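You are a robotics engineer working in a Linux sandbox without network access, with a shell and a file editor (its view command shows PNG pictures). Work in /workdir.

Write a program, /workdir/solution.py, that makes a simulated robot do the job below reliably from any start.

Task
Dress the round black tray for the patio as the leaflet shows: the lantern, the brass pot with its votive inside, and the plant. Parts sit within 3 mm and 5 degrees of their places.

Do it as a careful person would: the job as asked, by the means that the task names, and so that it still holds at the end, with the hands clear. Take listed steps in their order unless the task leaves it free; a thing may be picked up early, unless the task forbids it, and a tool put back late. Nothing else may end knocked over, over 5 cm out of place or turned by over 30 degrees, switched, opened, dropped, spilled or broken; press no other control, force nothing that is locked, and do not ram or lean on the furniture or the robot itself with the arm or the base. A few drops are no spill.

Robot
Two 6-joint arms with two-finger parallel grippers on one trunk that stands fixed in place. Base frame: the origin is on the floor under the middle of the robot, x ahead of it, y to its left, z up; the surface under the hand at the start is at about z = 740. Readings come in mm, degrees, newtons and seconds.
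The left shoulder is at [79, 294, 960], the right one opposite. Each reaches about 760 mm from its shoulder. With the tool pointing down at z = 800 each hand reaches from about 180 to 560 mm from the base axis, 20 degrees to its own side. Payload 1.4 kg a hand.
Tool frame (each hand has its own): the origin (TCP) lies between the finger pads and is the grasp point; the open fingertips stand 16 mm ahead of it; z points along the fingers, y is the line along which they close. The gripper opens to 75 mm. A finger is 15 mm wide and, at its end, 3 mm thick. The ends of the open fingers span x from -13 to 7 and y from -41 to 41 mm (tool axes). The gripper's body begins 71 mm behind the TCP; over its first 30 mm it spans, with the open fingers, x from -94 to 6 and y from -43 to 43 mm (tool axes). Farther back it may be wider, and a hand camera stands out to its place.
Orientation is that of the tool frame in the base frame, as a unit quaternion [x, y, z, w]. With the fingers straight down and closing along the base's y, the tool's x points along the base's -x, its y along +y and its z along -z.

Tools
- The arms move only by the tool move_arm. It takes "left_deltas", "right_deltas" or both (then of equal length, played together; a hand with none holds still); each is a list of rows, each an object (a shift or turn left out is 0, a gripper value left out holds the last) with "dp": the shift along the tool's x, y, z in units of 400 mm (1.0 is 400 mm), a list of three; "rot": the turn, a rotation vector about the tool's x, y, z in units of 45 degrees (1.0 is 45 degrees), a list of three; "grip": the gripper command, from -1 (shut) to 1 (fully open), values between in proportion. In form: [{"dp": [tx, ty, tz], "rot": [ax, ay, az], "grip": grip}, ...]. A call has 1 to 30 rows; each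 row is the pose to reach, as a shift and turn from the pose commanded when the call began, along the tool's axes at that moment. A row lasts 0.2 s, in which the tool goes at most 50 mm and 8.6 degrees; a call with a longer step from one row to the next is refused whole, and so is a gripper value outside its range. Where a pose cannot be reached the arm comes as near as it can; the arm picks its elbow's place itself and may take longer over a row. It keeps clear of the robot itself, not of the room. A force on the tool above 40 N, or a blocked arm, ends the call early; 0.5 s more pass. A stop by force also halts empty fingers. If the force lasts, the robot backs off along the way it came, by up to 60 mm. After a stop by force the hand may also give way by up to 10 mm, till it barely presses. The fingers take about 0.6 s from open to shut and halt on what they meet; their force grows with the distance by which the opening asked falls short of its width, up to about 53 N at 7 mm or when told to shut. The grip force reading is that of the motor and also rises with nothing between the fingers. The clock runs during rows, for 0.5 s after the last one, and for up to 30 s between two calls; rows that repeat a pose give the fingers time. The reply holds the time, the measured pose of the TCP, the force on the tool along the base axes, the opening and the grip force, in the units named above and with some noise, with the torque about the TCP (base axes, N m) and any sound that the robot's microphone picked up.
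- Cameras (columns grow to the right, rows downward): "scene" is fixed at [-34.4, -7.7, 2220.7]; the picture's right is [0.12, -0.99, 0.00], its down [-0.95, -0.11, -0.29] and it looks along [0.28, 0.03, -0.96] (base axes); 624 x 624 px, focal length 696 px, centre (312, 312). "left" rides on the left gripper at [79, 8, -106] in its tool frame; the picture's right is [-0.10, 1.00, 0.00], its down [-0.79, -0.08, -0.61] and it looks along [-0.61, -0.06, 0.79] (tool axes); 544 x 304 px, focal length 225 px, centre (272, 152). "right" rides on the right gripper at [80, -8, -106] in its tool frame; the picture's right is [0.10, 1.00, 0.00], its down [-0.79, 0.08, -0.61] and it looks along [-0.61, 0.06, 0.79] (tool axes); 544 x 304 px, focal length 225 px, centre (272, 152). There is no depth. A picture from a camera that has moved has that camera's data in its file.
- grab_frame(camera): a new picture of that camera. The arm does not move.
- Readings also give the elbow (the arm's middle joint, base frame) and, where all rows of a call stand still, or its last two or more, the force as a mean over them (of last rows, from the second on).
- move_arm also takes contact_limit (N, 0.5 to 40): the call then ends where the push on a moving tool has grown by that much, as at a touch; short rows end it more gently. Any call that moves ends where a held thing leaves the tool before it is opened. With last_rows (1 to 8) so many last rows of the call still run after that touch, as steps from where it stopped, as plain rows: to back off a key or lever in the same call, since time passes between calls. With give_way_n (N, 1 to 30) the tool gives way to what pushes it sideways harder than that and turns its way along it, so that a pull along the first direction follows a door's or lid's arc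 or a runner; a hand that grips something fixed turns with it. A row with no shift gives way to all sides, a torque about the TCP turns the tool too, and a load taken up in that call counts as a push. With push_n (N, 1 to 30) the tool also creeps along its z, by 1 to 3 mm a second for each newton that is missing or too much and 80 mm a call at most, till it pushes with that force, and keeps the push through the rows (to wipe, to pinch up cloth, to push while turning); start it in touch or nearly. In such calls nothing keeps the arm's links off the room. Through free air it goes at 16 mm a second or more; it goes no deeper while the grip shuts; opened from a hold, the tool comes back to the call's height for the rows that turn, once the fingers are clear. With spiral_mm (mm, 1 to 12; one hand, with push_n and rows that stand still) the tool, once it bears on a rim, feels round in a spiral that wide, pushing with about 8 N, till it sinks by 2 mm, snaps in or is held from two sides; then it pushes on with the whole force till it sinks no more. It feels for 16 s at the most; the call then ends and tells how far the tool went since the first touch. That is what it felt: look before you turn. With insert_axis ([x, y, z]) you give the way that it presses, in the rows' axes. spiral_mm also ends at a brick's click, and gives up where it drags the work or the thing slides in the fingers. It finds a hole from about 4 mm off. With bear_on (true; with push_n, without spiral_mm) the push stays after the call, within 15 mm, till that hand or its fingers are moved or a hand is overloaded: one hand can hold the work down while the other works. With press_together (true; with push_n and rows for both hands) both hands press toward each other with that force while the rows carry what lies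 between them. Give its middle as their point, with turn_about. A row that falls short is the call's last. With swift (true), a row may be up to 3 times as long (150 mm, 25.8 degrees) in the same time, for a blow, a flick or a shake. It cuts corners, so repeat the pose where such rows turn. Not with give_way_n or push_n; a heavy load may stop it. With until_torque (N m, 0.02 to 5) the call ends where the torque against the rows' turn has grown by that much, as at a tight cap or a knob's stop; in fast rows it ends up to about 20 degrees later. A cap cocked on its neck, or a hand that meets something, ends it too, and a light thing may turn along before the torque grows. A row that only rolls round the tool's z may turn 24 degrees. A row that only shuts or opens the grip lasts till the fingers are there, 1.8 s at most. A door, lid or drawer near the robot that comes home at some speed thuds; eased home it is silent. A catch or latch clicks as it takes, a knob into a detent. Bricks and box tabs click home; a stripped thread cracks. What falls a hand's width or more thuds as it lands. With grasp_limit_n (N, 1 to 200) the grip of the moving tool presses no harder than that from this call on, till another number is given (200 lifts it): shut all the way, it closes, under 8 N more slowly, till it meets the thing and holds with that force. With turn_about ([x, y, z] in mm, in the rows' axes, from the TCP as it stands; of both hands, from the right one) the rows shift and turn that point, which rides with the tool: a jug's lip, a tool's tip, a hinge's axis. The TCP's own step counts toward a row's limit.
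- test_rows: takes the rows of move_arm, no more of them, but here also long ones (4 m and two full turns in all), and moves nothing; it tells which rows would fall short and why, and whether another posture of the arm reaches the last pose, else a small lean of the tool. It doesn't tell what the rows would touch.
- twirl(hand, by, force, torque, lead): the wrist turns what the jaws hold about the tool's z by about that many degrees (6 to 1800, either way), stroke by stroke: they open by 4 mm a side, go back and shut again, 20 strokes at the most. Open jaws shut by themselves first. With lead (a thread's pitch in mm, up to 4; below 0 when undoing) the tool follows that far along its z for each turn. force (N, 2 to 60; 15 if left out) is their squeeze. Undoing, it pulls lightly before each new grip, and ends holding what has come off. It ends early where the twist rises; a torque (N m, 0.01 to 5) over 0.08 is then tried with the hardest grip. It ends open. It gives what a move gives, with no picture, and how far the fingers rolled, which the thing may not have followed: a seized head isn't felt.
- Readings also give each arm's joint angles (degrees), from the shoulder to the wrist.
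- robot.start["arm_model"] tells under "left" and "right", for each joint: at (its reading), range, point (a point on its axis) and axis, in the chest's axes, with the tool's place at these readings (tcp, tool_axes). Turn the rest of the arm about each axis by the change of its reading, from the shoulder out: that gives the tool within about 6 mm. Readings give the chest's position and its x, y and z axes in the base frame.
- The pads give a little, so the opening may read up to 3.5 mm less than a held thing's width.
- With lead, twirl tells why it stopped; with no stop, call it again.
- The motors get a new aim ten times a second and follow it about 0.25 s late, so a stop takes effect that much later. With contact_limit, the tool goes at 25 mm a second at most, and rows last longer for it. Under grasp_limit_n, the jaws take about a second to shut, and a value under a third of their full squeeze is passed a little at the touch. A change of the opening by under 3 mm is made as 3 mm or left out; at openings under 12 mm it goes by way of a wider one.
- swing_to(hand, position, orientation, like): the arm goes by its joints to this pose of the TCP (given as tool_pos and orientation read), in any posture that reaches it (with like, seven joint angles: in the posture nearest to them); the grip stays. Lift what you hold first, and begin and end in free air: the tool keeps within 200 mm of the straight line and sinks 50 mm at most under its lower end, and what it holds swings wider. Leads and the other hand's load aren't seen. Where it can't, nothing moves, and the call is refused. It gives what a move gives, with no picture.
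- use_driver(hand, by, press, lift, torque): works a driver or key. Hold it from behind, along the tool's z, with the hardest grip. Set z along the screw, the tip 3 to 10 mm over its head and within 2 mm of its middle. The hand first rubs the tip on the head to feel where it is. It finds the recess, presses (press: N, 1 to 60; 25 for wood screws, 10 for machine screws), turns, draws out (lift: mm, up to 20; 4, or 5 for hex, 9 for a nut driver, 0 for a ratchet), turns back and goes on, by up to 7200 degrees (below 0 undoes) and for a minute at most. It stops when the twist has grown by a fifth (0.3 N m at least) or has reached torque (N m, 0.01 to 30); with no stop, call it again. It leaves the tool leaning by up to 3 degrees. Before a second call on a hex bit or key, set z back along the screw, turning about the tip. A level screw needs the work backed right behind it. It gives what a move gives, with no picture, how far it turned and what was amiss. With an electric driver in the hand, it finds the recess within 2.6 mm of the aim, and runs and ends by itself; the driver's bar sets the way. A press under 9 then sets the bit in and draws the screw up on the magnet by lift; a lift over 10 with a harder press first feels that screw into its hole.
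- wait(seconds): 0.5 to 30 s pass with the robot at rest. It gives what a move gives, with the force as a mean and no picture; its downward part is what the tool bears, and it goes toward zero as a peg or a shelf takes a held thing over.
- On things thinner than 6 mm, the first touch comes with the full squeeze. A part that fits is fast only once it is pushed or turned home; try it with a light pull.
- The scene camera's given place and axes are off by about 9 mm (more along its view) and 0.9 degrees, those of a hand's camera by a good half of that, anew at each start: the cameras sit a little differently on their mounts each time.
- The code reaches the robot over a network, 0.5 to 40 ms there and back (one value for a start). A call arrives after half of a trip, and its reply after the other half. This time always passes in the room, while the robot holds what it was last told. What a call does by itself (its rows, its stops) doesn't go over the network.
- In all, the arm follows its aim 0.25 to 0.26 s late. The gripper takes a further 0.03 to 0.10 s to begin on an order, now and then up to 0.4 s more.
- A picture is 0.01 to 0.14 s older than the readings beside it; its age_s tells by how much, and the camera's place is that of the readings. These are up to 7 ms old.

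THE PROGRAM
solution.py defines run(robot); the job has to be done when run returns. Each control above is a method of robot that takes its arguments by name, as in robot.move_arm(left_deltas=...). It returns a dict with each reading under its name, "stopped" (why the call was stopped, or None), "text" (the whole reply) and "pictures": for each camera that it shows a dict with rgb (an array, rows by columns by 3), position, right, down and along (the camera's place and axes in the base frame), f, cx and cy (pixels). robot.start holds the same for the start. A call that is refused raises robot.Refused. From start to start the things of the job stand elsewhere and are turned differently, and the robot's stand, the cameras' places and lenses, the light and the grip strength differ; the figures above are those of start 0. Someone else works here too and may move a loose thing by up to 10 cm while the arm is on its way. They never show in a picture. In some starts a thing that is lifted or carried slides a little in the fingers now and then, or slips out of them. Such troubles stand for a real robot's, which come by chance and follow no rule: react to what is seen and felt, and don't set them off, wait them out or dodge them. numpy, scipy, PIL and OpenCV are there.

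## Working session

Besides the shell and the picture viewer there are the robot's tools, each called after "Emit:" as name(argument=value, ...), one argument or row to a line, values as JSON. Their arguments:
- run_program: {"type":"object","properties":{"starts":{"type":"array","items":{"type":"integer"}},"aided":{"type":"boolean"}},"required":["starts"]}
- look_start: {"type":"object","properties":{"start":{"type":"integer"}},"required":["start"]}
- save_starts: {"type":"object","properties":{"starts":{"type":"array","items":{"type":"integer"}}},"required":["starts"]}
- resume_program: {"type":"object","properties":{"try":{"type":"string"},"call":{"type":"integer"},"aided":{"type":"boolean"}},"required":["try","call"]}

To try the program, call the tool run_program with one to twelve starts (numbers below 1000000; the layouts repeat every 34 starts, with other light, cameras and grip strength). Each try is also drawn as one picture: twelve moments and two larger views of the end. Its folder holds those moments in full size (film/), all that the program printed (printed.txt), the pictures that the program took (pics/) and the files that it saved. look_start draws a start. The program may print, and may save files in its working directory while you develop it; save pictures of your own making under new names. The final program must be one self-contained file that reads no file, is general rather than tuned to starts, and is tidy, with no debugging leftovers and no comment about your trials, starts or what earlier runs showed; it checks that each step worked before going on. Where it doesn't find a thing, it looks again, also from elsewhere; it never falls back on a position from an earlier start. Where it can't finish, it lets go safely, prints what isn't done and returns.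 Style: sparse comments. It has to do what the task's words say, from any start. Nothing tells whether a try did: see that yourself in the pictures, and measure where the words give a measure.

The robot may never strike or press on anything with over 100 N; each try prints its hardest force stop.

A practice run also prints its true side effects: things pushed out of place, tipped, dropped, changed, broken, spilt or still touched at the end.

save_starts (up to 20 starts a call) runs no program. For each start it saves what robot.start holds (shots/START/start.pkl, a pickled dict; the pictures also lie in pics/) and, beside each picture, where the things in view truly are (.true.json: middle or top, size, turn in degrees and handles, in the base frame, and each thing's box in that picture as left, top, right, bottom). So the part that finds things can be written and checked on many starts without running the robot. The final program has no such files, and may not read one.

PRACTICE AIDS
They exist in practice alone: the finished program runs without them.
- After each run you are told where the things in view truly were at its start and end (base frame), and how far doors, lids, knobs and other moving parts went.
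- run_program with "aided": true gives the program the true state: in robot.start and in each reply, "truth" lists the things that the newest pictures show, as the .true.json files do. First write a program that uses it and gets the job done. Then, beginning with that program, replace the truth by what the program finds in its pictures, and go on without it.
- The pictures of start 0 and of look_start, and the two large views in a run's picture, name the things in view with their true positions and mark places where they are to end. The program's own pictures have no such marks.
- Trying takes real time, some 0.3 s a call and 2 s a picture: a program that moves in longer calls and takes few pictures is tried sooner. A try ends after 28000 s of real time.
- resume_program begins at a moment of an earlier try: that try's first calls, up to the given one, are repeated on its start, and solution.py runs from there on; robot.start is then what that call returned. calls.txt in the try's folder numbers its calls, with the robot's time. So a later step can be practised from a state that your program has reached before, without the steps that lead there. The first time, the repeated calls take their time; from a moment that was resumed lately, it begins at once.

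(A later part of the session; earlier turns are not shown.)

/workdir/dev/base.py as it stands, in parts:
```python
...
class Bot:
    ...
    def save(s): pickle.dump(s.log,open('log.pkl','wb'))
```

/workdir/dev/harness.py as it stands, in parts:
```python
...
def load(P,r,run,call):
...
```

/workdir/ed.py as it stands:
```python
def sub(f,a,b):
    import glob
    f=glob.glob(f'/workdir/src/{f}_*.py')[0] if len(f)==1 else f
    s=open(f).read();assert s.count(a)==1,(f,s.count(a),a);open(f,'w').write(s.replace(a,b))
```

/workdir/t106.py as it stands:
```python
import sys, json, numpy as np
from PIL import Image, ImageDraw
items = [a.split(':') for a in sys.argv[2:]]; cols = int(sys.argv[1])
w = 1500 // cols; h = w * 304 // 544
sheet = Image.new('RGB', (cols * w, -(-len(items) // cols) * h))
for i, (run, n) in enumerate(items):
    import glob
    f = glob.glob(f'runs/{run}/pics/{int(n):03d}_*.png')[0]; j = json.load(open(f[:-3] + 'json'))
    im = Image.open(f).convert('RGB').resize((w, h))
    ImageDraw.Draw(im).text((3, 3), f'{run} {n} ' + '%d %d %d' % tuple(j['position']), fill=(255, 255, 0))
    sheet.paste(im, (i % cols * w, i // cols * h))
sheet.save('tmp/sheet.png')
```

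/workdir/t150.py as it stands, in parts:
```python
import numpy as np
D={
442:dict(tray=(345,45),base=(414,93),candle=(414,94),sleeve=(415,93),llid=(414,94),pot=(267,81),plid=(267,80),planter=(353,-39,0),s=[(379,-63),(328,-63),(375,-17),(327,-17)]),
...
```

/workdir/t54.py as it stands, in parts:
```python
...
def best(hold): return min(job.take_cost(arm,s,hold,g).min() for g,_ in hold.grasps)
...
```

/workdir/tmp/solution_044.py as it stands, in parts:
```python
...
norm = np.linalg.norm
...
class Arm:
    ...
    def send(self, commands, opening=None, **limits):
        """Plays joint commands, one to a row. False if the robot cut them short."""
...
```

```bash
cd /workdir && python - <<'E'
from ed import sub
sub('h',"for depth in -3.5, .2, .2, .2:","for depth in -3.5, -1.1, -.2, .3, .5:")
sub('h',"if depth + off @ ahead > -.7:","if depth + off @ ahead > -.4:")
sub('h',"""            drift += .6 * np.clip(off, -2.5, 2.5)
""","""            drift += .6 * np.clip(off, -2.5, 2.5)
        arm.send([arm.command] * 3, 44)  # half-shut fingers would drag the leaves back with them
""")
E
python build.py final && cp solution.py tmp/solution_047.py && rm -rf tmp/src_047 && cp -r src tmp/src_047 && diff tmp/solution_044.py solution.py
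cat runs/044_start442/pics/731_right.json; ls runs/044_start442/film; grep -n "PINK\b" src/d_vision.py src/b_shapes.py | head -5
cat > t157.py <<'E'
# hidden parts: last pictures that show the votive in the pot and the candle in the lantern.  run start:trayx,trayy ...
import sys,glob,json,numpy as np,cv2
from PIL import Image,ImageDraw
run=sys.argv[1];items=[a.split(':') for a in sys.argv[2:]];S=150
sheet=Image.new('RGB',(S*len(items),S*4))
def proj(j,p):
    d=np.array(p)-j['position'];z=d@j['along']
    return np.array([j['cx']+j['f']*(d@j['right'])/z,j['cy']+j['f']*(d@j['down'])/z]),z,-d[2]/np.linalg.norm(d)
for col,(n,xy) in enumerate(items):
    t=np.array(xy.split(','),float);best={'v':[],'c':[]}
    for f in sorted(glob.glob(f'runs/{run}_start{n}/pics/*.json'),key=lambda f:int(f.split('/')[-1].split('_')[0])):
        if 'scene' in f: continue
        j=json.load(open(f));im=None
        for k,p,R in (('v',[*(t+(-76.7,35.8)),790],45),('c',[*(t+(69.9,48.3)),825],60)):
            u,z,up=proj(j,p)
            if not(60<z<480 and 15<u[0]<529 and 15<u[1]<289): continue
            if im is None: im=Image.open(f[:-4]+'png').convert('RGB')
            r=j['f']*R*1.4/z;c=im.crop((*(u-r).astype(int),*(u+r).astype(int))).resize((S,S),Image.LANCZOS)
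            h=cv2.cvtColor(np.array(c),cv2.COLOR_RGB2HSV)[35:-35,35:-35].astype(int)
            m=((h[...,0]<9)|(h[...,0]>165))&(h[...,1]>40)&(h[...,1]<150)&(h[...,2]>50) if k=='v' else (h[...,0]>14)&(h[...,0]<30)&(h[...,1]>45)&(h[...,1]<115)&(h[...,2]>90)
            best[k].append((int(f.split('/')[-1].split('_')[0]),m.mean(),up,c))
    v=[x for x in best['v'] if x[1]>.03 and x[2]>.6]
    last=v[-1][0] if v else 9999
    c=[x for x in best['c'] if x[0]<=last+40 and x[1]>.08]
    cs=sorted(c,key=lambda x:-x[1])[:1]+[x for x in c if x[2]>.8][-1:]
    for row,x in [*enumerate([v[len(v)//2],v[-1]] if v else []),*enumerate(cs,2)]:
        ImageDraw.Draw(x[3]).text((2,2),f'{n} {x[0]}',fill=(255,255,0));sheet.paste(x[3],(col*S,row*S))
sheet.save('tmp/sheet.png')
E
OMP_NUM_THREADS=1 python t157.py 044 442:345,45 443:443,54 444:338,-26 445:431,102 446:474,-41 447:433,91 448:351,7 449:406,144 450:347,86 451:418,31
```

```text
1989c1989
<         for depth in -3.5, .2, .2, .2:
---
>         for depth in -3.5, -1.1, -.2, .3, .5:
1993c1993
<             if depth + off @ ahead > -.7:
---
>             if depth + off @ ahead > -.4:
1995a1996
>         arm.send([arm.command] * 3, 44)  # half-shut fingers would drag the leaves back with them
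{"position": [301.7, -76.0, 1102.1], "right": [0.7304, 0.6612, 0.1712], "down": [0.5688, -0.7276, 0.3835], "along": [0.3781, -0.1827, -0.9075], "f": 224.7, "cx": 272.0, "cy": 152.0, "age_s": 0.052}00_0s.png
01_40s.png
02_66s.png
03_149s.png
04_217s.png
05_278s.png
06_392s.png
07_496s.png
08_683s.png
09_947s.png
10_1050s.png
11_1225s.png
src/b_shapes.py:7:PALE, DARK, BRASS, GOLD, PINK, GREEN, ANY = range(7)
src/b_shapes.py:164:        [(19.8, 43, PINK, IN, FAR), (17.8, 37.3, GREEN, IN, FAR), (17.6, 43, GREEN, IN, NEAR), (19.5, .8, PINK, IN, NEAR)],
src/b_shapes.py:165:        [(20, 4, 20, 40, PINK)], paint=[(18.5, 42, 'pink'), (7, 40, 'cream')], kg=.05, fades=PINK, waist=22),
```

View /workdir/tmp/sheet.png

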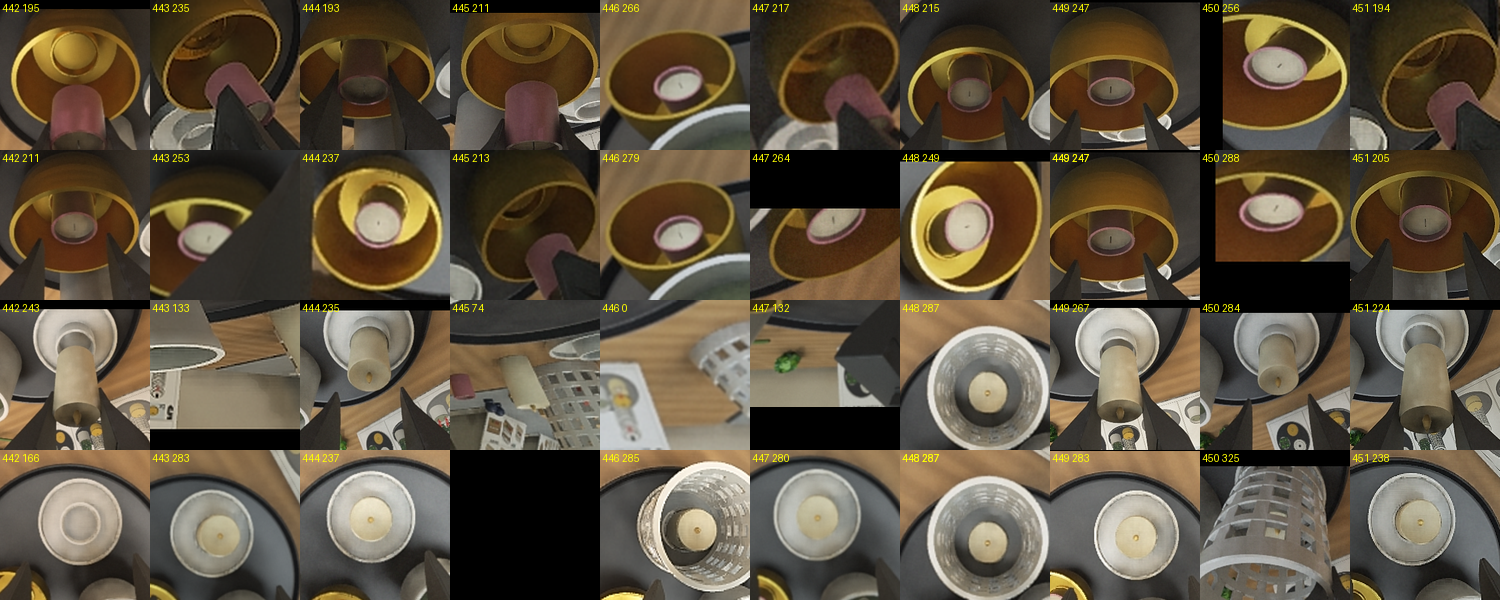

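```bash
cd /workdir && cat > t158.py <<'E'
# crops about the pot (v) or lantern (c) in a range of pictures:  run_start trayx,trayy v|c from to
import sys,glob,json,numpy as np
from PIL import Image,ImageDraw
t=np.array(sys.argv[2].split(','),float);k=sys.argv[3];a,b=map(int,sys.argv[4:6]);S=150;out=[]
p,R=([*(t+(-76.7,35.8)),790],45) if k=='v' else ([*(t+(69.9,48.3)),825],60)
for f in sorted(glob.glob(f'runs/{sys.argv[1]}/pics/*.json'),key=lambda f:int(f.split('/')[-1].split('_')[0])):
    n=int(f.split('/')[-1].split('_')[0])
    if 'scene' in f or not a<=n<=b: continue
    j=json.load(open(f));d=np.array(p)-j['position'];z=d@j['along'];u=np.array([j['cx']+j['f']*(d@j['right'])/z,j['cy']+j['f']*(d@j['down'])/z])
    if not(60<z<480 and 15<u[0]<529 and 15<u[1]<289): continue
    r=j['f']*R*1.4/z;c=Image.open(f[:-4]+'png').convert('RGB').crop((*(u-r).astype(int),*(u+r).astype(int))).resize((S,S),Image.LANCZOS)
    ImageDraw.Draw(c).text((2,2),f'{k} {n}',fill=(255,255,0));out.append(c)
out=[out[i] for i in np.unique(np.linspace(0,len(out)-1,10).round().astype(int))]
sheet=Image.new('RGB',(S*10,S))
for i,c in enumerate(out): sheet.paste(c,(i*S,0))
if '+' in sys.argv:
    old=Image.open('tmp/sheet.png');new=Image.new('RGB',(S*10,old.height+S));new.paste(old);new.paste(sheet,(0,old.height));sheet=new
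sheet.save('tmp/sheet.png')
E
python t158.py 044_start445 431,102 v 214 300; python t158.py 044_start445 431,102 c 240 330 +; cmp solution.py tmp/solution_047.py
```

```text
(no output)
```

View /workdir/tmp/sheet.png

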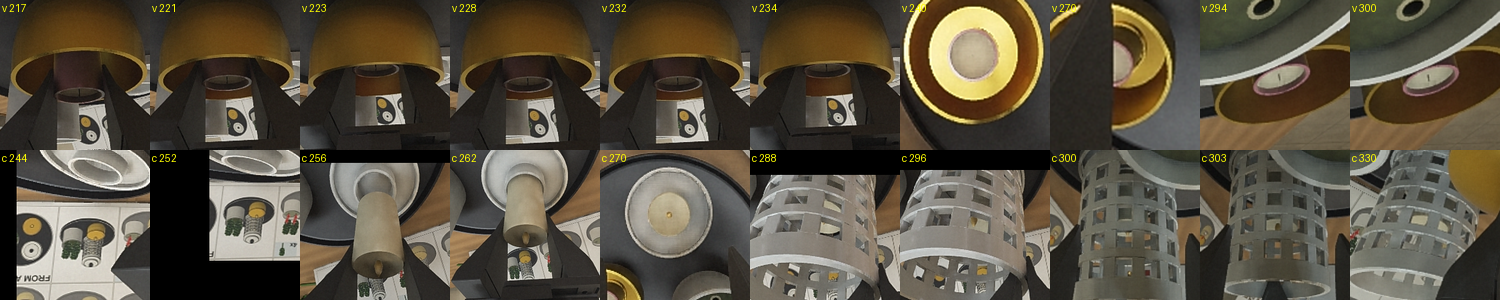

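Emit:
run_program(
  starts=[452,453,454,455,456,457,458,459,460,461],
)

```text
start 452: the program ran to its end; ended at 1161 s after 662 calls; force stops 0; side effects: none; picture: runs/047_start452/film.png
truly, at the start (base frame, mm): round tray middle [464.0, -11.0, 750.0], turned -89.0 degrees; lantern base middle [399.0, 237.0, 754.0], turned 2.0 degrees; battery candle middle [571.0, 282.0, 785.0], turned 38.0 degrees; lattice sleeve middle [503.0, 423.0, 815.0], turned 55.0 degrees; lantern lid middle [336.0, 417.0, 761.0], turned -6.0 degrees; brass pot middle [307.0, -270.0, 771.0], turned -93.0 degrees; scented votive middle [579.0, 199.0, 762.0], turned -105.0 degrees; pot lid middle [363.0, -401.0, 762.0], turned -88.0 degrees; round planter middle [478.0, -264.0, 789.0], turned -91.0 degrees; boxwood sprig middle [765.0, -230.0, 762.0], turned 105.0 degrees; boxwood sprig middle [649.0, -483.0, 762.0], turned 104.0 degrees; boxwood sprig middle [637.0, -265.0, 762.0], turned -155.0 degrees; boxwood sprig middle [375.0, -508.0, 762.0], turned -63.0 degrees; time plate middle [420.0, 645.0, 758.0], turned -90.0 degrees; face panel middle [380.0, -670.0, 756.0], turned -90.0 degrees; day plate middle [485.0, 620.0, 758.0], turned -90.0 degrees
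truly, at the end (base frame, mm): round tray middle [464.0, -11.0, 750.0], turned -89.0 degrees; lantern base middle [533.0, 39.0, 759.0], turned -17.0 degrees; battery candle middle [533.0, 38.0, 797.0], turned 12.0 degrees; lattice sleeve middle [534.0, 38.0, 827.0], turned -1.0 degrees; lantern lid middle [534.0, 38.0, 916.0], turned -56.0 degrees; brass pot middle [388.0, 24.0, 776.0], turned -57.0 degrees; pot lid middle [387.0, 24.0, 822.0], turned -27.0 degrees; round planter middle [473.0, -95.0, 794.0], turned -89.0 degrees; boxwood sprig middle [450.0, -118.0, 858.0], turned 143.0 degrees; boxwood sprig middle [450.0, -69.0, 858.0], turned 127.0 degrees; boxwood sprig middle [497.0, -70.0, 858.0], turned 149.0 degrees; boxwood sprig middle [498.0, -119.0, 858.0], turned 144.0 degrees; face panel middle [380.0, -670.0, 756.0], turned -90.0 degrees; panel rest middle [380.0, -670.0, 746.0], turned -90.0 degrees; time plate middle [420.0, 645.0, 758.0], turned -90.0 degrees
The tray is dressed.

start 453: the program ran to its end; ended at 1216 s after 676 calls; force stops 0; side effects: none; picture: runs/047_start453/film.png
truly, at the start (base frame, mm): round tray middle [359.0, -62.0, 750.0], turned -88.0 degrees; lantern base middle [237.0, 196.0, 754.0], turned -93.0 degrees; battery candle middle [434.0, 166.0, 785.0], turned -3.0 degrees; lattice sleeve middle [512.0, 330.0, 815.0], turned 87.0 degrees; lantern lid middle [341.0, 339.0, 761.0], turned -13.0 degrees; brass pot middle [270.0, -310.0, 771.0], turned -177.0 degrees; scented votive middle [514.0, 151.0, 762.0], turned -72.0 degrees; pot lid middle [242.0, -459.0, 762.0], turned -5.0 degrees; round planter middle [405.0, -310.0, 789.0], turned -90.0 degrees; boxwood sprig middle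 [503.0, -260.0, 762.0], turned 17.0 degrees; boxwood sprig middle [738.0, -259.0, 762.0], turned -55.0 degrees; boxwood sprig middle [575.0, -555.0, 762.0], turned -171.0 degrees; boxwood sprig middle [466.0, -558.0, 762.0], turned 64.0 degrees; face panel middle [280.0, -720.0, 756.0], turned -90.0 degrees; panel rest middle [280.0, -720.0, 746.0], turned -90.0 degrees; sprig block middle [410.0, -460.0, 760.0], turned -90.0 degrees
truly, at the end (base frame, mm): round tray middle [359.0, -62.0, 750.0], turned -88.0 degrees; lantern base middle [429.0, -13.0, 759.0], turned -72.0 degrees; lattice sleeve middle [428.0, -13.0, 827.0], turned 44.0 degrees; lantern lid middle [429.0, -14.0, 916.0], turned -63.0 degrees; brass pot middle [281.0, -25.0, 776.0], turned -92.0 degrees; pot lid middle [281.0, -26.0, 822.0], turned 105.0 degrees; round planter middle [367.0, -146.0, 794.0], turned -90.0 degrees; boxwood sprig middle [389.0, -124.0, 858.0], turned 93.0 degrees; boxwood sprig middle [343.0, -169.0, 858.0], turned 76.0 degrees; boxwood sprig middle [390.0, -171.0, 858.0], turned 178.0 degrees; boxwood sprig middle [343.0, -122.0, 858.0], turned 89.0 degrees; time plate middle [320.0, 595.0, 758.0], turned -90.0 degrees; face panel middle [280.0, -720.0, 756.0], turned -90.0 degrees; panel rest middle [280.0, -720.0, 746.0], turned -90.0 degrees; day plate middle [385.0, 570.0, 758.0], turned -90.0 degrees; sprig block middle [410.0, -460.0, 760.0], turned -90.0 degrees
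The tray is dressed.

start 454: the program ran to its end; ended at 1672 s after 920 calls; force stops 0; side effects: none; picture: runs/047_start454/film.png
truly, at the start (base frame, mm): round tray middle [439.0, 154.0, 750.0], turned -86.0 degrees; lantern base middle [363.0, 412.0, 754.0], turned -98.0 degrees; battery candle middle [638.0, 525.0, 785.0], turned 162.0 degrees; lattice sleeve middle [517.0, 521.0, 815.0], turned 81.0 degrees; lantern lid middle [327.0, 562.0, 761.0], turned -76.0 degrees; brass pot middle [325.0, -109.0, 771.0], turned 111.0 degrees; scented votive middle [553.0, 368.0, 762.0], turned -59.0 degrees; pot lid middle [311.0, -250.0, 762.0], turned 85.0 degrees; round planter middle [491.0, -116.0, 789.0], turned -101.0 degrees; boxwood sprig middle [699.0, -191.0, 762.0], turned -112.0 degrees; boxwood sprig middle [377.0, -375.0, 762.0], turned 69.0 degrees; boxwood sprig middle [423.0, -280.0, 762.0], turned 169.0 degrees; boxwood sprig middle [712.0, -95.0, 762.0], turned -81.0 degrees; face panel middle [380.0, -520.0, 756.0], turned -90.0 degrees; panel rest middle [380.0, -520.0, 746.0], turned -90.0 degrees; sprig block middle [510.0, -260.0, 760.0], turned -90.0 degrees
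truly, at the end (base frame, mm): round tray middle [439.0, 154.0, 750.0], turned -86.0 degrees; lantern base middle [508.0, 202.0, 759.0], turned -169.0 degrees; lattice sleeve middle [509.0, 202.0, 827.0], turned 45.0 degrees; lantern lid middle [509.0, 202.0, 916.0], turned -136.0 degrees; brass pot middle [361.0, 190.0, 776.0], turned 142.0 degrees; pot lid middle [361.0, 191.0, 822.0], turned 138.0 degrees; round planter middle [446.0, 70.0, 794.0], turned -90.0 degrees; boxwood sprig middle [423.0, 92.0, 858.0], turned 128.0 degrees; boxwood sprig middle [471.0, 45.0, 858.0], turned -164.0 degrees; boxwood sprig middle [471.0, 95.0, 858.0], turned 144.0 degrees; boxwood sprig middle [423.0, 45.0, 858.0], turned 157.0 degrees; face panel middle [380.0, -522.0, 756.0], turned -91.0 degrees; panel rest middle [380.0, -520.0, 746.0], turned -90.0 degrees
The tray is dressed.

start 455: the program ran to its end; ended at 1102 s after 600 calls; force stops 0; side effects: none; picture: runs/047_start455/film.png
truly, at the start (base frame, mm): round tray middle [389.0, 90.0, 750.0], turned -97.0 degrees; lantern base middle [288.0, 353.0, 754.0], turned -93.0 degrees; battery candle middle [407.0, 317.0, 785.0], turned -124.0 degrees; lattice sleeve middle [528.0, 413.0, 815.0], turned 17.0 degrees; lantern lid middle [338.0, 508.0, 761.0], turned 27.0 degrees; brass pot middle [282.0, -158.0, 771.0], turned -90.0 degrees; scented votive middle [599.0, 519.0, 762.0], turned 94.0 degrees; pot lid middle [313.0, -382.0, 762.0], turned 172.0 degrees; round planter middle [455.0, -160.0, 789.0], turned -90.0 degrees; boxwood sprig middle [624.0, -167.0, 762.0], turned 118.0 degrees; boxwood sprig middle [416.0, -230.0, 779.0], turned -107.0 degrees; boxwood sprig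 middle [630.0, -297.0, 762.0], turned 177.0 degrees; boxwood sprig middle [558.0, -374.0, 762.0], turned -3.0 degrees; face panel middle [330.0, -570.0, 756.0], turned -90.0 degrees; panel rest middle [330.0, -570.0, 746.0], turned -90.0 degrees; sprig block middle [460.0, -310.0, 760.0], turned -90.0 degrees
truly, at the end (base frame, mm): round tray middle [389.0, 90.0, 750.0], turned -97.0 degrees; lantern base middle [458.0, 140.0, 759.0], turned -132.0 degrees; lattice sleeve middle [458.0, 139.0, 827.0], turned -16.0 degrees; lantern lid middle [458.0, 139.0, 916.0], turned -31.0 degrees; brass pot middle [312.0, 127.0, 776.0], turned -51.0 degrees; pot lid middle [312.0, 126.0, 822.0], turned -107.0 degrees; round planter middle [397.0, 6.0, 794.0], turned -90.0 degrees; boxwood sprig middle [373.0, -21.0, 858.0], turned 141.0 degrees; boxwood sprig middle [373.0, 30.0, 858.0], turned -56.0 degrees; boxwood sprig middle [420.0, -18.0, 858.0], turned 176.0 degrees; boxwood sprig middle [422.0, 31.0, 858.0], turned 112.0 degrees; face panel middle [330.0, -570.0, 756.0], turned -90.0 degrees; panel rest middle [330.0, -570.0, 746.0], turned -90.0 degrees; time plate middle [370.0, 745.0, 758.0], turned -90.0 degrees; letterbox hatch middle [470.0, -570.0, 753.0], turned -90.0 degrees; day plate middle [435.0, 720.0, 758.0], turned -90.0 degrees
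The tray is dressed.

start 456: the program ran to its end; ended at 1328 s after 759 calls; force stops 0; side effects: none; picture: runs/047_start456/film.png
truly, at the start (base frame, mm): round tray middle [414.0, 1.0, 750.0], turned -2.0 degrees; lantern base middle [285.0, 253.0, 754.0], turned -88.0 degrees; battery candle middle [407.0, 310.0, 785.0], turned 27.0 degrees; lattice sleeve middle [619.0, 394.0, 815.0], turned -24.0 degrees; lantern lid middle [255.0, 411.0, 761.0], turned -89.0 degrees; brass pot middle [310.0, -253.0, 771.0], turned -82.0 degrees; scented votive middle [453.0, 223.0, 762.0], turned 149.0 degrees; pot lid middle [293.0, -404.0, 762.0], turned -95.0 degrees; round planter middle [463.0, -254.0, 789.0], turned -96.0 degrees; boxwood sprig middle [356.0, -513.0, 762.0], turned 91.0 degrees; boxwood sprig middle [703.0, -391.0, 763.0], turned 59.0 degrees; boxwood sprig middle [749.0, -158.0, 763.0], turned 152.0 degrees; boxwood sprig middle [733.0, -255.0, 762.0], turned -29.0 degrees; face panel middle [330.0, -670.0, 756.0], turned -90.0 degrees; panel rest middle [330.0, -670.0, 746.0], turned -90.0 degrees; sprig block middle [431.0, -399.0, 760.0], turned -96.0 degrees
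truly, at the end (base frame, mm): round tray middle [414.0, 1.0, 750.0], turned -2.0 degrees; lantern base middle [484.0, 50.0, 759.0], turned -78.0 degrees; battery candle middle [484.0, 49.0, 797.0], turned -1.0 degrees; lattice sleeve middle [484.0, 50.0, 827.0], turned -65.0 degrees; lantern lid middle [483.0, 49.0, 916.0], turned -179.0 degrees; brass pot middle [338.0, 35.0, 776.0], turned -36.0 degrees; pot lid middle [337.0, 36.0, 822.0], turned -16.0 degrees; round planter middle [423.0, -83.0, 794.0], turned -89.0 degrees; boxwood sprig middle [449.0, -57.0, 858.0], turned 139.0 degrees; boxwood sprig middle [450.0, -105.0, 858.0], turned -34.0 degrees; boxwood sprig middle [400.0, -57.0, 858.0], turned 128.0 degrees; boxwood sprig middle [851.0, -341.0, 763.0], turned -39.0 degrees; face panel middle [330.0, -670.0, 756.0], turned -90.0 degrees; panel rest middle [330.0, -670.0, 746.0], turned -90.0 degrees; time plate middle [370.0, 645.0, 758.0], turned -90.0 degrees; sprig block middle [431.0, -399.0, 760.0], turned -96.0 degrees
Stopped: no sprig is within reach.
Not in place: sprig.

start 457: the program ran to its end; ended at 1622 s after 907 calls; force stops 0; side effects: none; picture: runs/047_start457/film.png
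truly, at the start (base frame, mm): round tray middle [367.0, 38.0, 750.0], turned -93.0 degrees; lantern base middle [241.0, 297.0, 754.0], turned -92.0 degrees; battery candle middle [364.0, 468.0, 785.0], turned -162.0 degrees; lattice sleeve middle [467.0, 365.0, 815.0], turned -177.0 degrees; lantern lid middle [253.0, 464.0, 761.0], turned 8.0 degrees; brass pot middle [261.0, -212.0, 771.0], turned -105.0 degrees; scented votive middle [358.0, 275.0, 762.0], turned -89.0 degrees; pot lid middle [233.0, -349.0, 762.0], turned -2.0 degrees; round planter middle [405.0, -210.0, 789.0], turned -90.0 degrees; boxwood sprig middle [253.0, -466.0, 762.0], turned -132.0 degrees; boxwood sprig middle [639.0, -348.0, 762.0], turned 27.0 degrees; boxwood sprig middle [514.0, -265.0, 762.0], turned -36.0 degrees; boxwood sprig middle [414.0, -444.0, 762.0], turned -74.0 degrees; face panel middle [280.0, -620.0, 756.0], turned -90.0 degrees; panel rest middle [280.0, -620.0, 746.0], turned -90.0 degrees; sprig block middle [410.0, -360.0, 760.0], turned -90.0 degrees
truly, at the end (base frame, mm): round tray middle [367.0, 38.0, 750.0], turned -93.0 degrees; lantern base middle [438.0, 86.0, 759.0], turned -72.0 degrees; lattice sleeve middle [438.0, 87.0, 827.0], turned 138.0 degrees; lantern lid middle [437.0, 86.0, 916.0], turned -72.0 degrees; brass pot middle [290.0, 75.0, 776.0], turned -97.0 degrees; pot lid middle [290.0, 74.0, 822.0], turned 117.0 degrees; round planter middle [374.0, -46.0, 794.0], turned -90.0 degrees; boxwood sprig middle [398.0, -70.0, 858.0], turned 144.0 degrees; boxwood sprig middle [349.0, -21.0, 858.0], turned 67.0 degrees; boxwood sprig middle [399.0, -23.0, 858.0], turned 114.0 degrees; boxwood sprig middle [350.0, -69.0, 858.0], turned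 153.0 degrees; face panel middle [280.0, -620.0, 756.0], turned -90.0 degrees; panel rest middle [280.0, -620.0, 746.0], turned -90.0 degrees; time plate middle [320.0, 695.0, 758.0], turned -90.0 degrees; day plate middle [385.0, 670.0, 758.0], turned -90.0 degrees; letterbox hatch middle [420.0, -620.0, 753.0], turned -90.0 degrees
The tray is dressed.

start 458: the program ran to its end; ended at 1209 s after 642 calls; force stops 0; side effects: none; picture: runs/047_start458/film.png
truly, at the start (base frame, mm): round tray middle [445.0, 45.0, 750.0], turned -90.0 degrees; lantern base middle [358.0, 301.0, 754.0], turned -80.0 degrees; battery candle middle [493.0, 256.0, 785.0], turned -51.0 degrees; lattice sleeve middle [643.0, 416.0, 815.0], turned -31.0 degrees; lantern lid middle [336.0, 447.0, 761.0], turned -7.0 degrees; brass pot middle [331.0, -191.0, 771.0], turned -92.0 degrees; scented votive middle [490.0, 343.0, 762.0], turned -117.0 degrees; pot lid middle [340.0, -366.0, 762.0], turned -3.0 degrees; round planter middle [499.0, -214.0, 789.0], turned -96.0 degrees; boxwood sprig middle [525.0, -385.0, 803.0], turned -29.0 degrees; boxwood sprig middle [653.0, -201.0, 762.0], turned -143.0 degrees; boxwood sprig middle [629.0, -466.0, 762.0], turned -89.0 degrees; boxwood sprig middle [649.0, -317.0, 762.0], turned 53.0 degrees; face panel middle [380.0, -620.0, 756.0], turned -90.0 degrees; panel rest middle [380.0, -620.0, 746.0], turned -90.0 degrees; sprig block middle [510.0, -360.0, 760.0], turned -90.0 degrees
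truly, at the end (base frame, mm): round tray middle [445.0, 45.0, 750.0], turned -90.0 degrees; lantern base middle [515.0, 94.0, 759.0], turned -110.0 degrees; lattice sleeve middle [516.0, 94.0, 827.0], turned -63.0 degrees; lantern lid middle [515.0, 94.0, 916.0], turned -57.0 degrees; brass pot middle [368.0, 81.0, 776.0], turned -68.0 degrees; pot lid middle [369.0, 82.0, 822.0], turned 56.0 degrees; round planter middle [454.0, -38.0, 794.0], turned -90.0 degrees; boxwood sprig middle [476.0, -62.0, 858.0], turned -46.0 degrees; boxwood sprig middle [479.0, -14.0, 858.0], turned 139.0 degrees; boxwood sprig middle [430.0, -63.0, 858.0], turned 114.0 degrees; boxwood sprig middle [430.0, -16.0, 858.0], turned 136.0 degrees; face panel middle [380.0, -620.0, 756.0], turned -90.0 degrees; panel rest middle [380.0, -620.0, 746.0], turned -90.0 degrees; time plate middle [420.0, 695.0, 758.0], turned -90.0 degrees
The tray is dressed.

start 459: the program ran to its end; ended at 1116 s after 610 calls; force stops 0; side effects: none; picture: runs/047_start459/film.png
truly, at the start (base frame, mm): round tray middle [362.0, 92.0, 750.0], turned 2.0 degrees; lantern base middle [285.0, 334.0, 754.0], turned -90.0 degrees; battery candle middle [468.0, 586.0, 785.0], turned 78.0 degrees; lattice sleeve middle [491.0, 465.0, 815.0], turned 18.0 degrees; lantern lid middle [291.0, 482.0, 761.0], turned -77.0 degrees; brass pot middle [233.0, -153.0, 771.0], turned -94.0 degrees; scented votive middle [393.0, 323.0, 762.0], turned -91.0 degrees; pot lid middle [252.0, -383.0, 762.0], turned -54.0 degrees; round planter middle [405.0, -160.0, 789.0], turned -90.0 degrees; boxwood sprig middle [304.0, -263.0, 762.0], turned -71.0 degrees; boxwood sprig middle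 [558.0, -167.0, 762.0], turned -112.0 degrees; boxwood sprig middle [474.0, -402.0, 762.0], turned -92.0 degrees; boxwood sprig middle [548.0, -307.0, 762.0], turned -168.0 degrees; face panel middle [280.0, -570.0, 756.0], turned -90.0 degrees; letterbox hatch middle [420.0, -570.0, 753.0], turned -90.0 degrees; panel rest middle [280.0, -570.0, 746.0], turned -90.0 degrees
truly, at the end (base frame, mm): round tray middle [362.0, 92.0, 750.0], turned 2.0 degrees; lantern base middle [432.0, 141.0, 759.0], turned -140.0 degrees; lattice sleeve middle [432.0, 141.0, 827.0], turned -19.0 degrees; lantern lid middle [432.0, 141.0, 916.0], turned -136.0 degrees; brass pot middle [285.0, 129.0, 776.0], turned -58.0 degrees; pot lid middle [285.0, 128.0, 822.0], turned 57.0 degrees; round planter middle [369.0, 7.0, 794.0], turned -90.0 degrees; boxwood sprig middle [391.0, -16.0, 858.0], turned 179.0 degrees; boxwood sprig middle [345.0, 32.0, 858.0], turned 126.0 degrees; boxwood sprig middle [345.0, -17.0, 858.0], turned 129.0 degrees; boxwood sprig middle [394.0, 31.0, 858.0], turned 155.0 degrees; face panel middle [280.0, -570.0, 756.0], turned -90.0 degrees; panel rest middle [280.0, -570.0, 746.0], turned -90.0 degrees; time plate middle [320.0, 745.0, 758.0], turned -90.0 degrees; letterbox hatch middle [420.0, -570.0, 753.0], turned -90.0 degrees; day plate middle [385.0, 720.0, 758.0], turned -90.0 degrees
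The tray is dressed.

start 460: the program ran to its end; ended at 1331 s after 759 calls; force stops 0; side effects: none; picture: runs/047_start460/film.png
truly, at the start (base frame, mm): round tray middle [434.0, 48.0, 750.0], turned -179.0 degrees; lantern base middle [312.0, 295.0, 754.0], turned -93.0 degrees; battery candle middle [489.0, 313.0, 785.0], turned 87.0 degrees; lattice sleeve middle [526.0, 472.0, 815.0], turned 143.0 degrees; lantern lid middle [293.0, 465.0, 761.0], turned -9.0 degrees; brass pot middle [293.0, -237.0, 771.0], turned 178.0 degrees; scented votive middle [587.0, 312.0, 762.0], turned -59.0 degrees; pot lid middle [330.0, -366.0, 762.0], turned -179.0 degrees; round planter middle [439.0, -212.0, 789.0], turned -11.0 degrees; boxwood sprig middle [336.0, -465.0, 762.0], turned -62.0 degrees; boxwood sprig middle [429.0, -453.0, 762.0], turned 46.0 degrees; boxwood sprig middle [591.0, -205.0, 762.0], turned -177.0 degrees; boxwood sprig middle [587.0, -333.0, 763.0], turned -65.0 degrees; face panel middle [330.0, -620.0, 756.0], turned -90.0 degrees; panel rest middle [330.0, -620.0, 746.0], turned -90.0 degrees; letterbox hatch middle [470.0, -620.0, 753.0], turned -90.0 degrees
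truly, at the end (base frame, mm): round tray middle [434.0, 48.0, 750.0], turned -179.0 degrees; lantern base middle [503.0, 97.0, 759.0], turned -94.0 degrees; lattice sleeve middle [503.0, 96.0, 827.0], turned 100.0 degrees; lantern lid middle [503.0, 97.0, 916.0], turned -69.0 degrees; brass pot middle [358.0, 83.0, 776.0], turned -123.0 degrees; pot lid middle [358.0, 83.0, 822.0], turned -109.0 degrees; round planter middle [442.0, -38.0, 794.0], turned 0.0 degrees; boxwood sprig middle [468.0, -63.0, 858.0], turned 179.0 degrees; boxwood sprig middle [419.0, -62.0, 858.0], turned 93.0 degrees; boxwood sprig middle [466.0, -13.0, 858.0], turned 144.0 degrees; boxwood sprig middle [417.0, -14.0, 858.0], turned 94.0 degrees; face panel middle [330.0, -620.0, 756.0], turned -90.0 degrees; panel rest middle [330.0, -620.0, 746.0], turned -90.0 degrees; time plate middle [370.0, 695.0, 758.0], turned -90.0 degrees; day plate middle [435.0, 670.0, 758.0], turned -90.0 degrees
The tray is dressed.

start 461: the program ran to its end; ended at 1184 s after 653 calls; force stops 0; side effects: none; picture: runs/047_start461/film.png
truly, at the start (base frame, mm): round tray middle [376.0, 137.0, 750.0], turned -88.0 degrees; lantern base middle [227.0, 402.0, 754.0], turned -90.0 degrees; battery candle middle [364.0, 399.0, 785.0], turned 84.0 degrees; lattice sleeve middle [416.0, 578.0, 815.0], turned 101.0 degrees; lantern lid middle [233.0, 547.0, 761.0], turned 87.0 degrees; brass pot middle [226.0, -106.0, 771.0], turned -89.0 degrees; scented votive middle [444.0, 401.0, 762.0], turned -76.0 degrees; pot lid middle [251.0, -259.0, 762.0], turned -99.0 degrees; round planter middle [405.0, -110.0, 789.0], turned -90.0 degrees; boxwood sprig middle [531.0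, -283.0, 763.0], turned -30.0 degrees; boxwood sprig middle [438.0, -219.0, 815.0], turned -94.0 degrees; boxwood sprig middle [624.0, -121.0, 762.0], turned 125.0 degrees; boxwood sprig middle [434.0, -372.0, 763.0], turned -86.0 degrees; face panel middle [280.0, -520.0, 756.0], turned -90.0 degrees; panel rest middle [280.0, -520.0, 746.0], turned -90.0 degrees; sprig block middle [393.0, -254.0, 760.0], turned -94.0 degrees
truly, at the end (base frame, mm): round tray middle [376.0, 137.0, 750.0], turned -88.0 degrees; lantern base middle [446.0, 184.0, 759.0], turned -160.0 degrees; lattice sleeve middle [446.0, 186.0, 827.0], turned 40.0 degrees; lantern lid middle [446.0, 186.0, 916.0], turned 6.0 degrees; brass pot middle [299.0, 174.0, 776.0], turned -41.0 degrees; pot lid middle [300.0, 175.0, 822.0], turned -99.0 degrees; round planter middle [382.0, 53.0, 794.0], turned -91.0 degrees; boxwood sprig middle [407.0, 78.0, 858.0], turned 104.0 degrees; boxwood sprig middle [358.0, 29.0, 858.0], turned -55.0 degrees; boxwood sprig middle [358.0, 78.0, 858.0], turned 93.0 degrees; boxwood sprig middle [408.0, 29.0, 858.0], turned 124.0 degrees; face panel middle [280.0, -520.0, 756.0], turned -90.0 degrees; panel rest middle [280.0, -520.0, 746.0], turned -90.0 degrees; letterbox hatch middle [420.0, -520.0, 753.0], turned -90.0 degrees; time plate middle [320.0, 795.0, 758.0], turned -90.0 degrees; letterbox frame middle [355.0, -795.0, 757.0], turned -90.0 degrees
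The tray is dressed.
```

```bash
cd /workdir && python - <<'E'
s=open('t150.py').read()
new='''D={
452:dict(tray=(464,-11),base=(533,39),candle=(533,38),sleeve=(534,38),llid=(534,38),pot=(388,24),plid=(387,24),planter=(473,-95,-89),s=[(450,-118),(450,-69),(497,-70),(498,-119)]),
453:dict(tray=(359,-62),base=(429,-13),sleeve=(428,-13),llid=(429,-14),pot=(281,-25),plid=(281,-26),planter=(367,-146,-90),s=[(389,-124),(343,-169),(390,-171),(343,-122)]),
454:dict(tray=(439,154),base=(508,202),sleeve=(509,202),llid=(509,202),pot=(361,190),plid=(361,191),planter=(446,70,-90),s=[(423,92),(471,45),(471,95),(423,45)]),
455:dict(tray=(389,90),base=(458,140),sleeve=(458,139),llid=(458,139),pot=(312,127),plid=(312,126),planter=(397,6,-90),s=[(373,-21),(373,30),(420,-18),(422,31)]),
456:dict(tray=(414,1),base=(484,50),candle=(484,49),sleeve=(484,50),llid=(483,49),pot=(338,35),plid=(337,36),planter=(423,-83,-89),s=[(449,-57),(450,-105),(400,-57)]),
457:dict(tray=(367,38),base=(438,86),sleeve=(438,87),llid=(437,86),pot=(290,75),plid=(290,74),planter=(374,-46,-90),s=[(398,-70),(349,-21),(399,-23),(350,-69)]),
458:dict(tray=(445,45),base=(515,94),sleeve=(516,94),llid=(515,94),pot=(368,81),plid=(369,82),planter=(454,-38,-90),s=[(476,-62),(479,-14),(430,-63),(430,-16)]),
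459:dict(tray=(362,92),base=(432,141),sleeve=(432,141),llid=(432,141),pot=(285,129),plid=(285,128),planter=(369,7,-90),s=[(391,-16),(345,32),(345,-17),(394,31)]),
460:dict(tray=(434,48),base=(503,97),sleeve=(503,96),llid=(503,97),pot=(358,83),plid=(358,83),planter=(442,-38,0),s=[(468,-63),(419,-62),(466,-13),(417,-14)]),
461:dict(tray=(376,137),base=(446,184),sleeve=(446,186),llid=(446,186),pot=(299,174),plid=(300,175),planter=(382,53,-91),s=[(407,78),(358,29),(358,78),(408,29)]),
}
'''
open('t150b.py','w').write('import numpy as np\n'+new+s[s.index('P=dict'):])
E
python t150b.py
```

```text
452 planter 1.5 pot 1.1 plid 0.9 base 1.9 candle 1.1 sleeve 0.7 llid 0.7 | sprigs vs planter [2.2 2.7 0.1 0.1] vs tray [3.6 3.6 1.4 2.2]
453 planter 0.8 pot 1.8 plid 1.3 base 0.7 sleeve 1.1 llid 0.3 | sprigs vs planter [3.5 1.6 1.6 0.7] vs tray [2.8 2.3 1.2 0.8]
454 planter 1.0 pot 1.3 plid 1.8 base 0.9 sleeve 0.3 llid 0.3 | sprigs vs planter [2.9 0.7 0.7 1.6] vs tray [2.  0.3 1.2 0.8]
455 planter 0.8 pot 1.2 plid 0.4 base 1.9 sleeve 1.1 llid 1.1 | sprigs vs planter [2.5 0.7 1.6 0.7] vs tray [2.  0.8 1.7 1.4]
456 planter 1.5 pot 1.9 plid 0.9 base 0.7 candle 0.3 sleeve 0.7 llid 0.9 | sprigs vs planter [2.2 2.9 2.7] vs tray [3.6 5.  3.6]
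457 planter 1.0 pot 1.2 plid 0.4 base 1.1 sleeve 1.3 llid 0.3 | sprigs vs planter [0.7 0.7 1.6 1.6] vs tray [1.7 1.7 0.8 2.2]
458 planter 2.1 pot 0.4 plid 1.4 base 0.7 sleeve 1.3 llid 0.7 | sprigs vs planter [2.5 0.7 0.7 2.5] vs tray [2.5 2.2 2.2 2. ]
459 planter 0.8 pot 1.2 plid 0.4 base 0.7 sleeve 0.7 llid 0.7 | sprigs vs planter [2.9 0.7 0.7 0.7] vs tray [3.4 0.3 0.3 0.8]
460 planter 1.3 pot 1.1 plid 1.1 base 1.1 sleeve 0.9 llid 1.1 | sprigs vs planter [1.6 1.6 0.7 0.7] vs tray [2.5 2.  0.8 1.8]
461 planter 1.8 pot 1.2 plid 2.3 base 1.3 sleeve 0.7 llid 0.7 | sprigs vs planter [0.9 0.9 0.1 2.1] vs tray [1.7 1.7 1.7 1.2]
```

View /workdir/runs/047_start456/film.png

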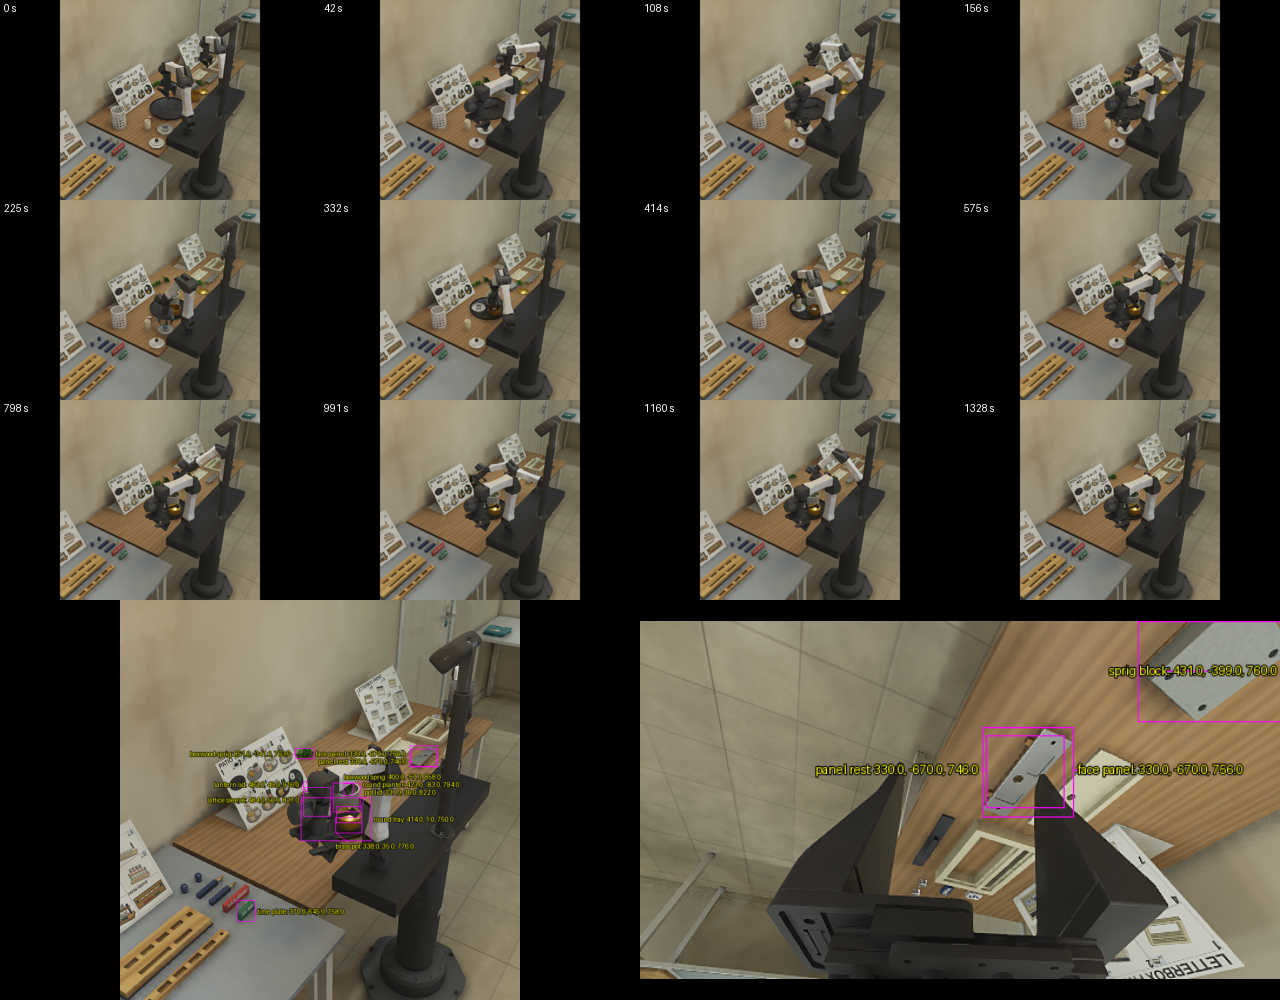

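```bash
cd /workdir && python - <<'E'
import glob,json,numpy as np
fs=sorted(glob.glob('runs/047_start456/pics/*.json'),key=lambda f:int(f.split('/')[-1].split('_')[0]))
out=[]
for f in fs:
    j=json.load(open(f));n=f.split('/')[-1][:-5]
    if 'right' not in n: continue
    p=np.array(j['position']);a=np.array(j['along']);g=p+a*(760-p[2])/a[2] if a[2]<-.2 else p*0
    if g[0]>560 and g[1]<-100 or p[0]>560: out.append(f"{n[:3]}:{p.round().astype(int).tolist()}")
print(' '.join(out))
E
grep -v -E 'move_arm$|grab_frame$' runs/047_start456/calls.txt | head
```

```text
035:[481, -64, 1105] 038:[467, -268, 1097] 049:[562, -377, 967] 051:[592, -317, 1012] 054:[517, -429, 1064] 056:[506, -451, 1054] 058:[450, -334, 1053] 068:[368, -335, 956] 071:[369, -335, 933] 073:[368, -337, 913] 076:[368, -336, 914] 079:[371, -335, 940] 403:[563, -380, 969] 405:[591, -319, 1011] 407:[519, -429, 1063] 409:[506, -452, 1055] 411:[450, -336, 1054] 500:[629, -404, 966] 502:[577, -411, 930] 504:[558, -331, 873] 506:[555, -328, 845] 508:[563, -321, 812] 512:[563, -321, 814] 514:[564, -322, 848] 584:[636, -294, 952] 586:[602, -263, 932] 588:[626, -387, 870] 590:[632, -391, 850] 592:[644, -396, 820] 594:[643, -396, 819] 596:[640, -397, 817] 603:[612, -237, 964] 605:[613, -238, 970] 607:[647, -299, 841] 609:[659, -309, 826] 611:[667, -313, 793] 614:[667, -312, 793] 620:[677, -312, 809] 624:[636, -295, 948] 626:[601, -262, 929] 629:[624, -274, 995] 631:[617, -296, 1012] 633:[466, -434, 1058] 635:[469, -443, 1054] 648:[660, -335, 933] 650:[661, -338, 928] 652:[653, -410, 834] 654:[662, -416, 819] 656:[666, -425, 783] 661:[676, -424, 799] 665:[668, -340, 936] 667:[668, -341, 934] 670:[586, -363, 966] 674:[520, -464, 1012] 676:[471, -450, 1055] 690:[670, -156, 945] 692:[670, -160, 946] 695:[654, -292,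 832] 697:[663, -298, 812] 699:[670, -310, 780] 701:[671, -306, 782] 703:[667, -306, 780] 708:[672, -307, 789] 710:[605, -335, 798] 720:[529, -332, 966] 722:[529, -332, 967] 724:[477, -300, 937] 727:[597, -348, 962] 729:[597, -355, 936] 731:[594, -358, 899] 735:[596, -357, 904] 737:[600, -356, 936] 781:[678, -388, 885] 783:[685, -393, 892] 786:[681, -392, 889] 788:[688, -388, 887] 790:[681, -393, 887] 792:[689, -388, 890] 794:[677, -393, 886] 796:[685, -388, 888] 798:[679, -393, 887] 800:[688, -388, 889] 802:[679, -393, 887] 804:[686, -388, 888] 806:[678, -393, 887] 808:[686, -388, 889] 810:[678, -393, 888] 812:[678, -392, 888]
```

```bash
cd /workdir && python t106.py 4 $(for n in 403 500 502 504 508 584 586 588 590 592 594 596 603 605 607 611 614 620 624 626; do echo 047_start456:$n; done); ls runs/047_start456/pics | grep png | awk -F_ '$1>=594 && $1<=650' | tr '\n' ' '
```

```text
594_right.png 596_right.png 603_right.png 605_right.png 607_right.png 609_right.png 611_right.png 614_right.png 620_right.png 624_right.png 626_right.png 629_right.png 631_right.png 633_right.png 635_right.png 637_right.png 639_right.png 641_right.png 643_right.png 645_right.png 648_right.png 650_right.png 
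```

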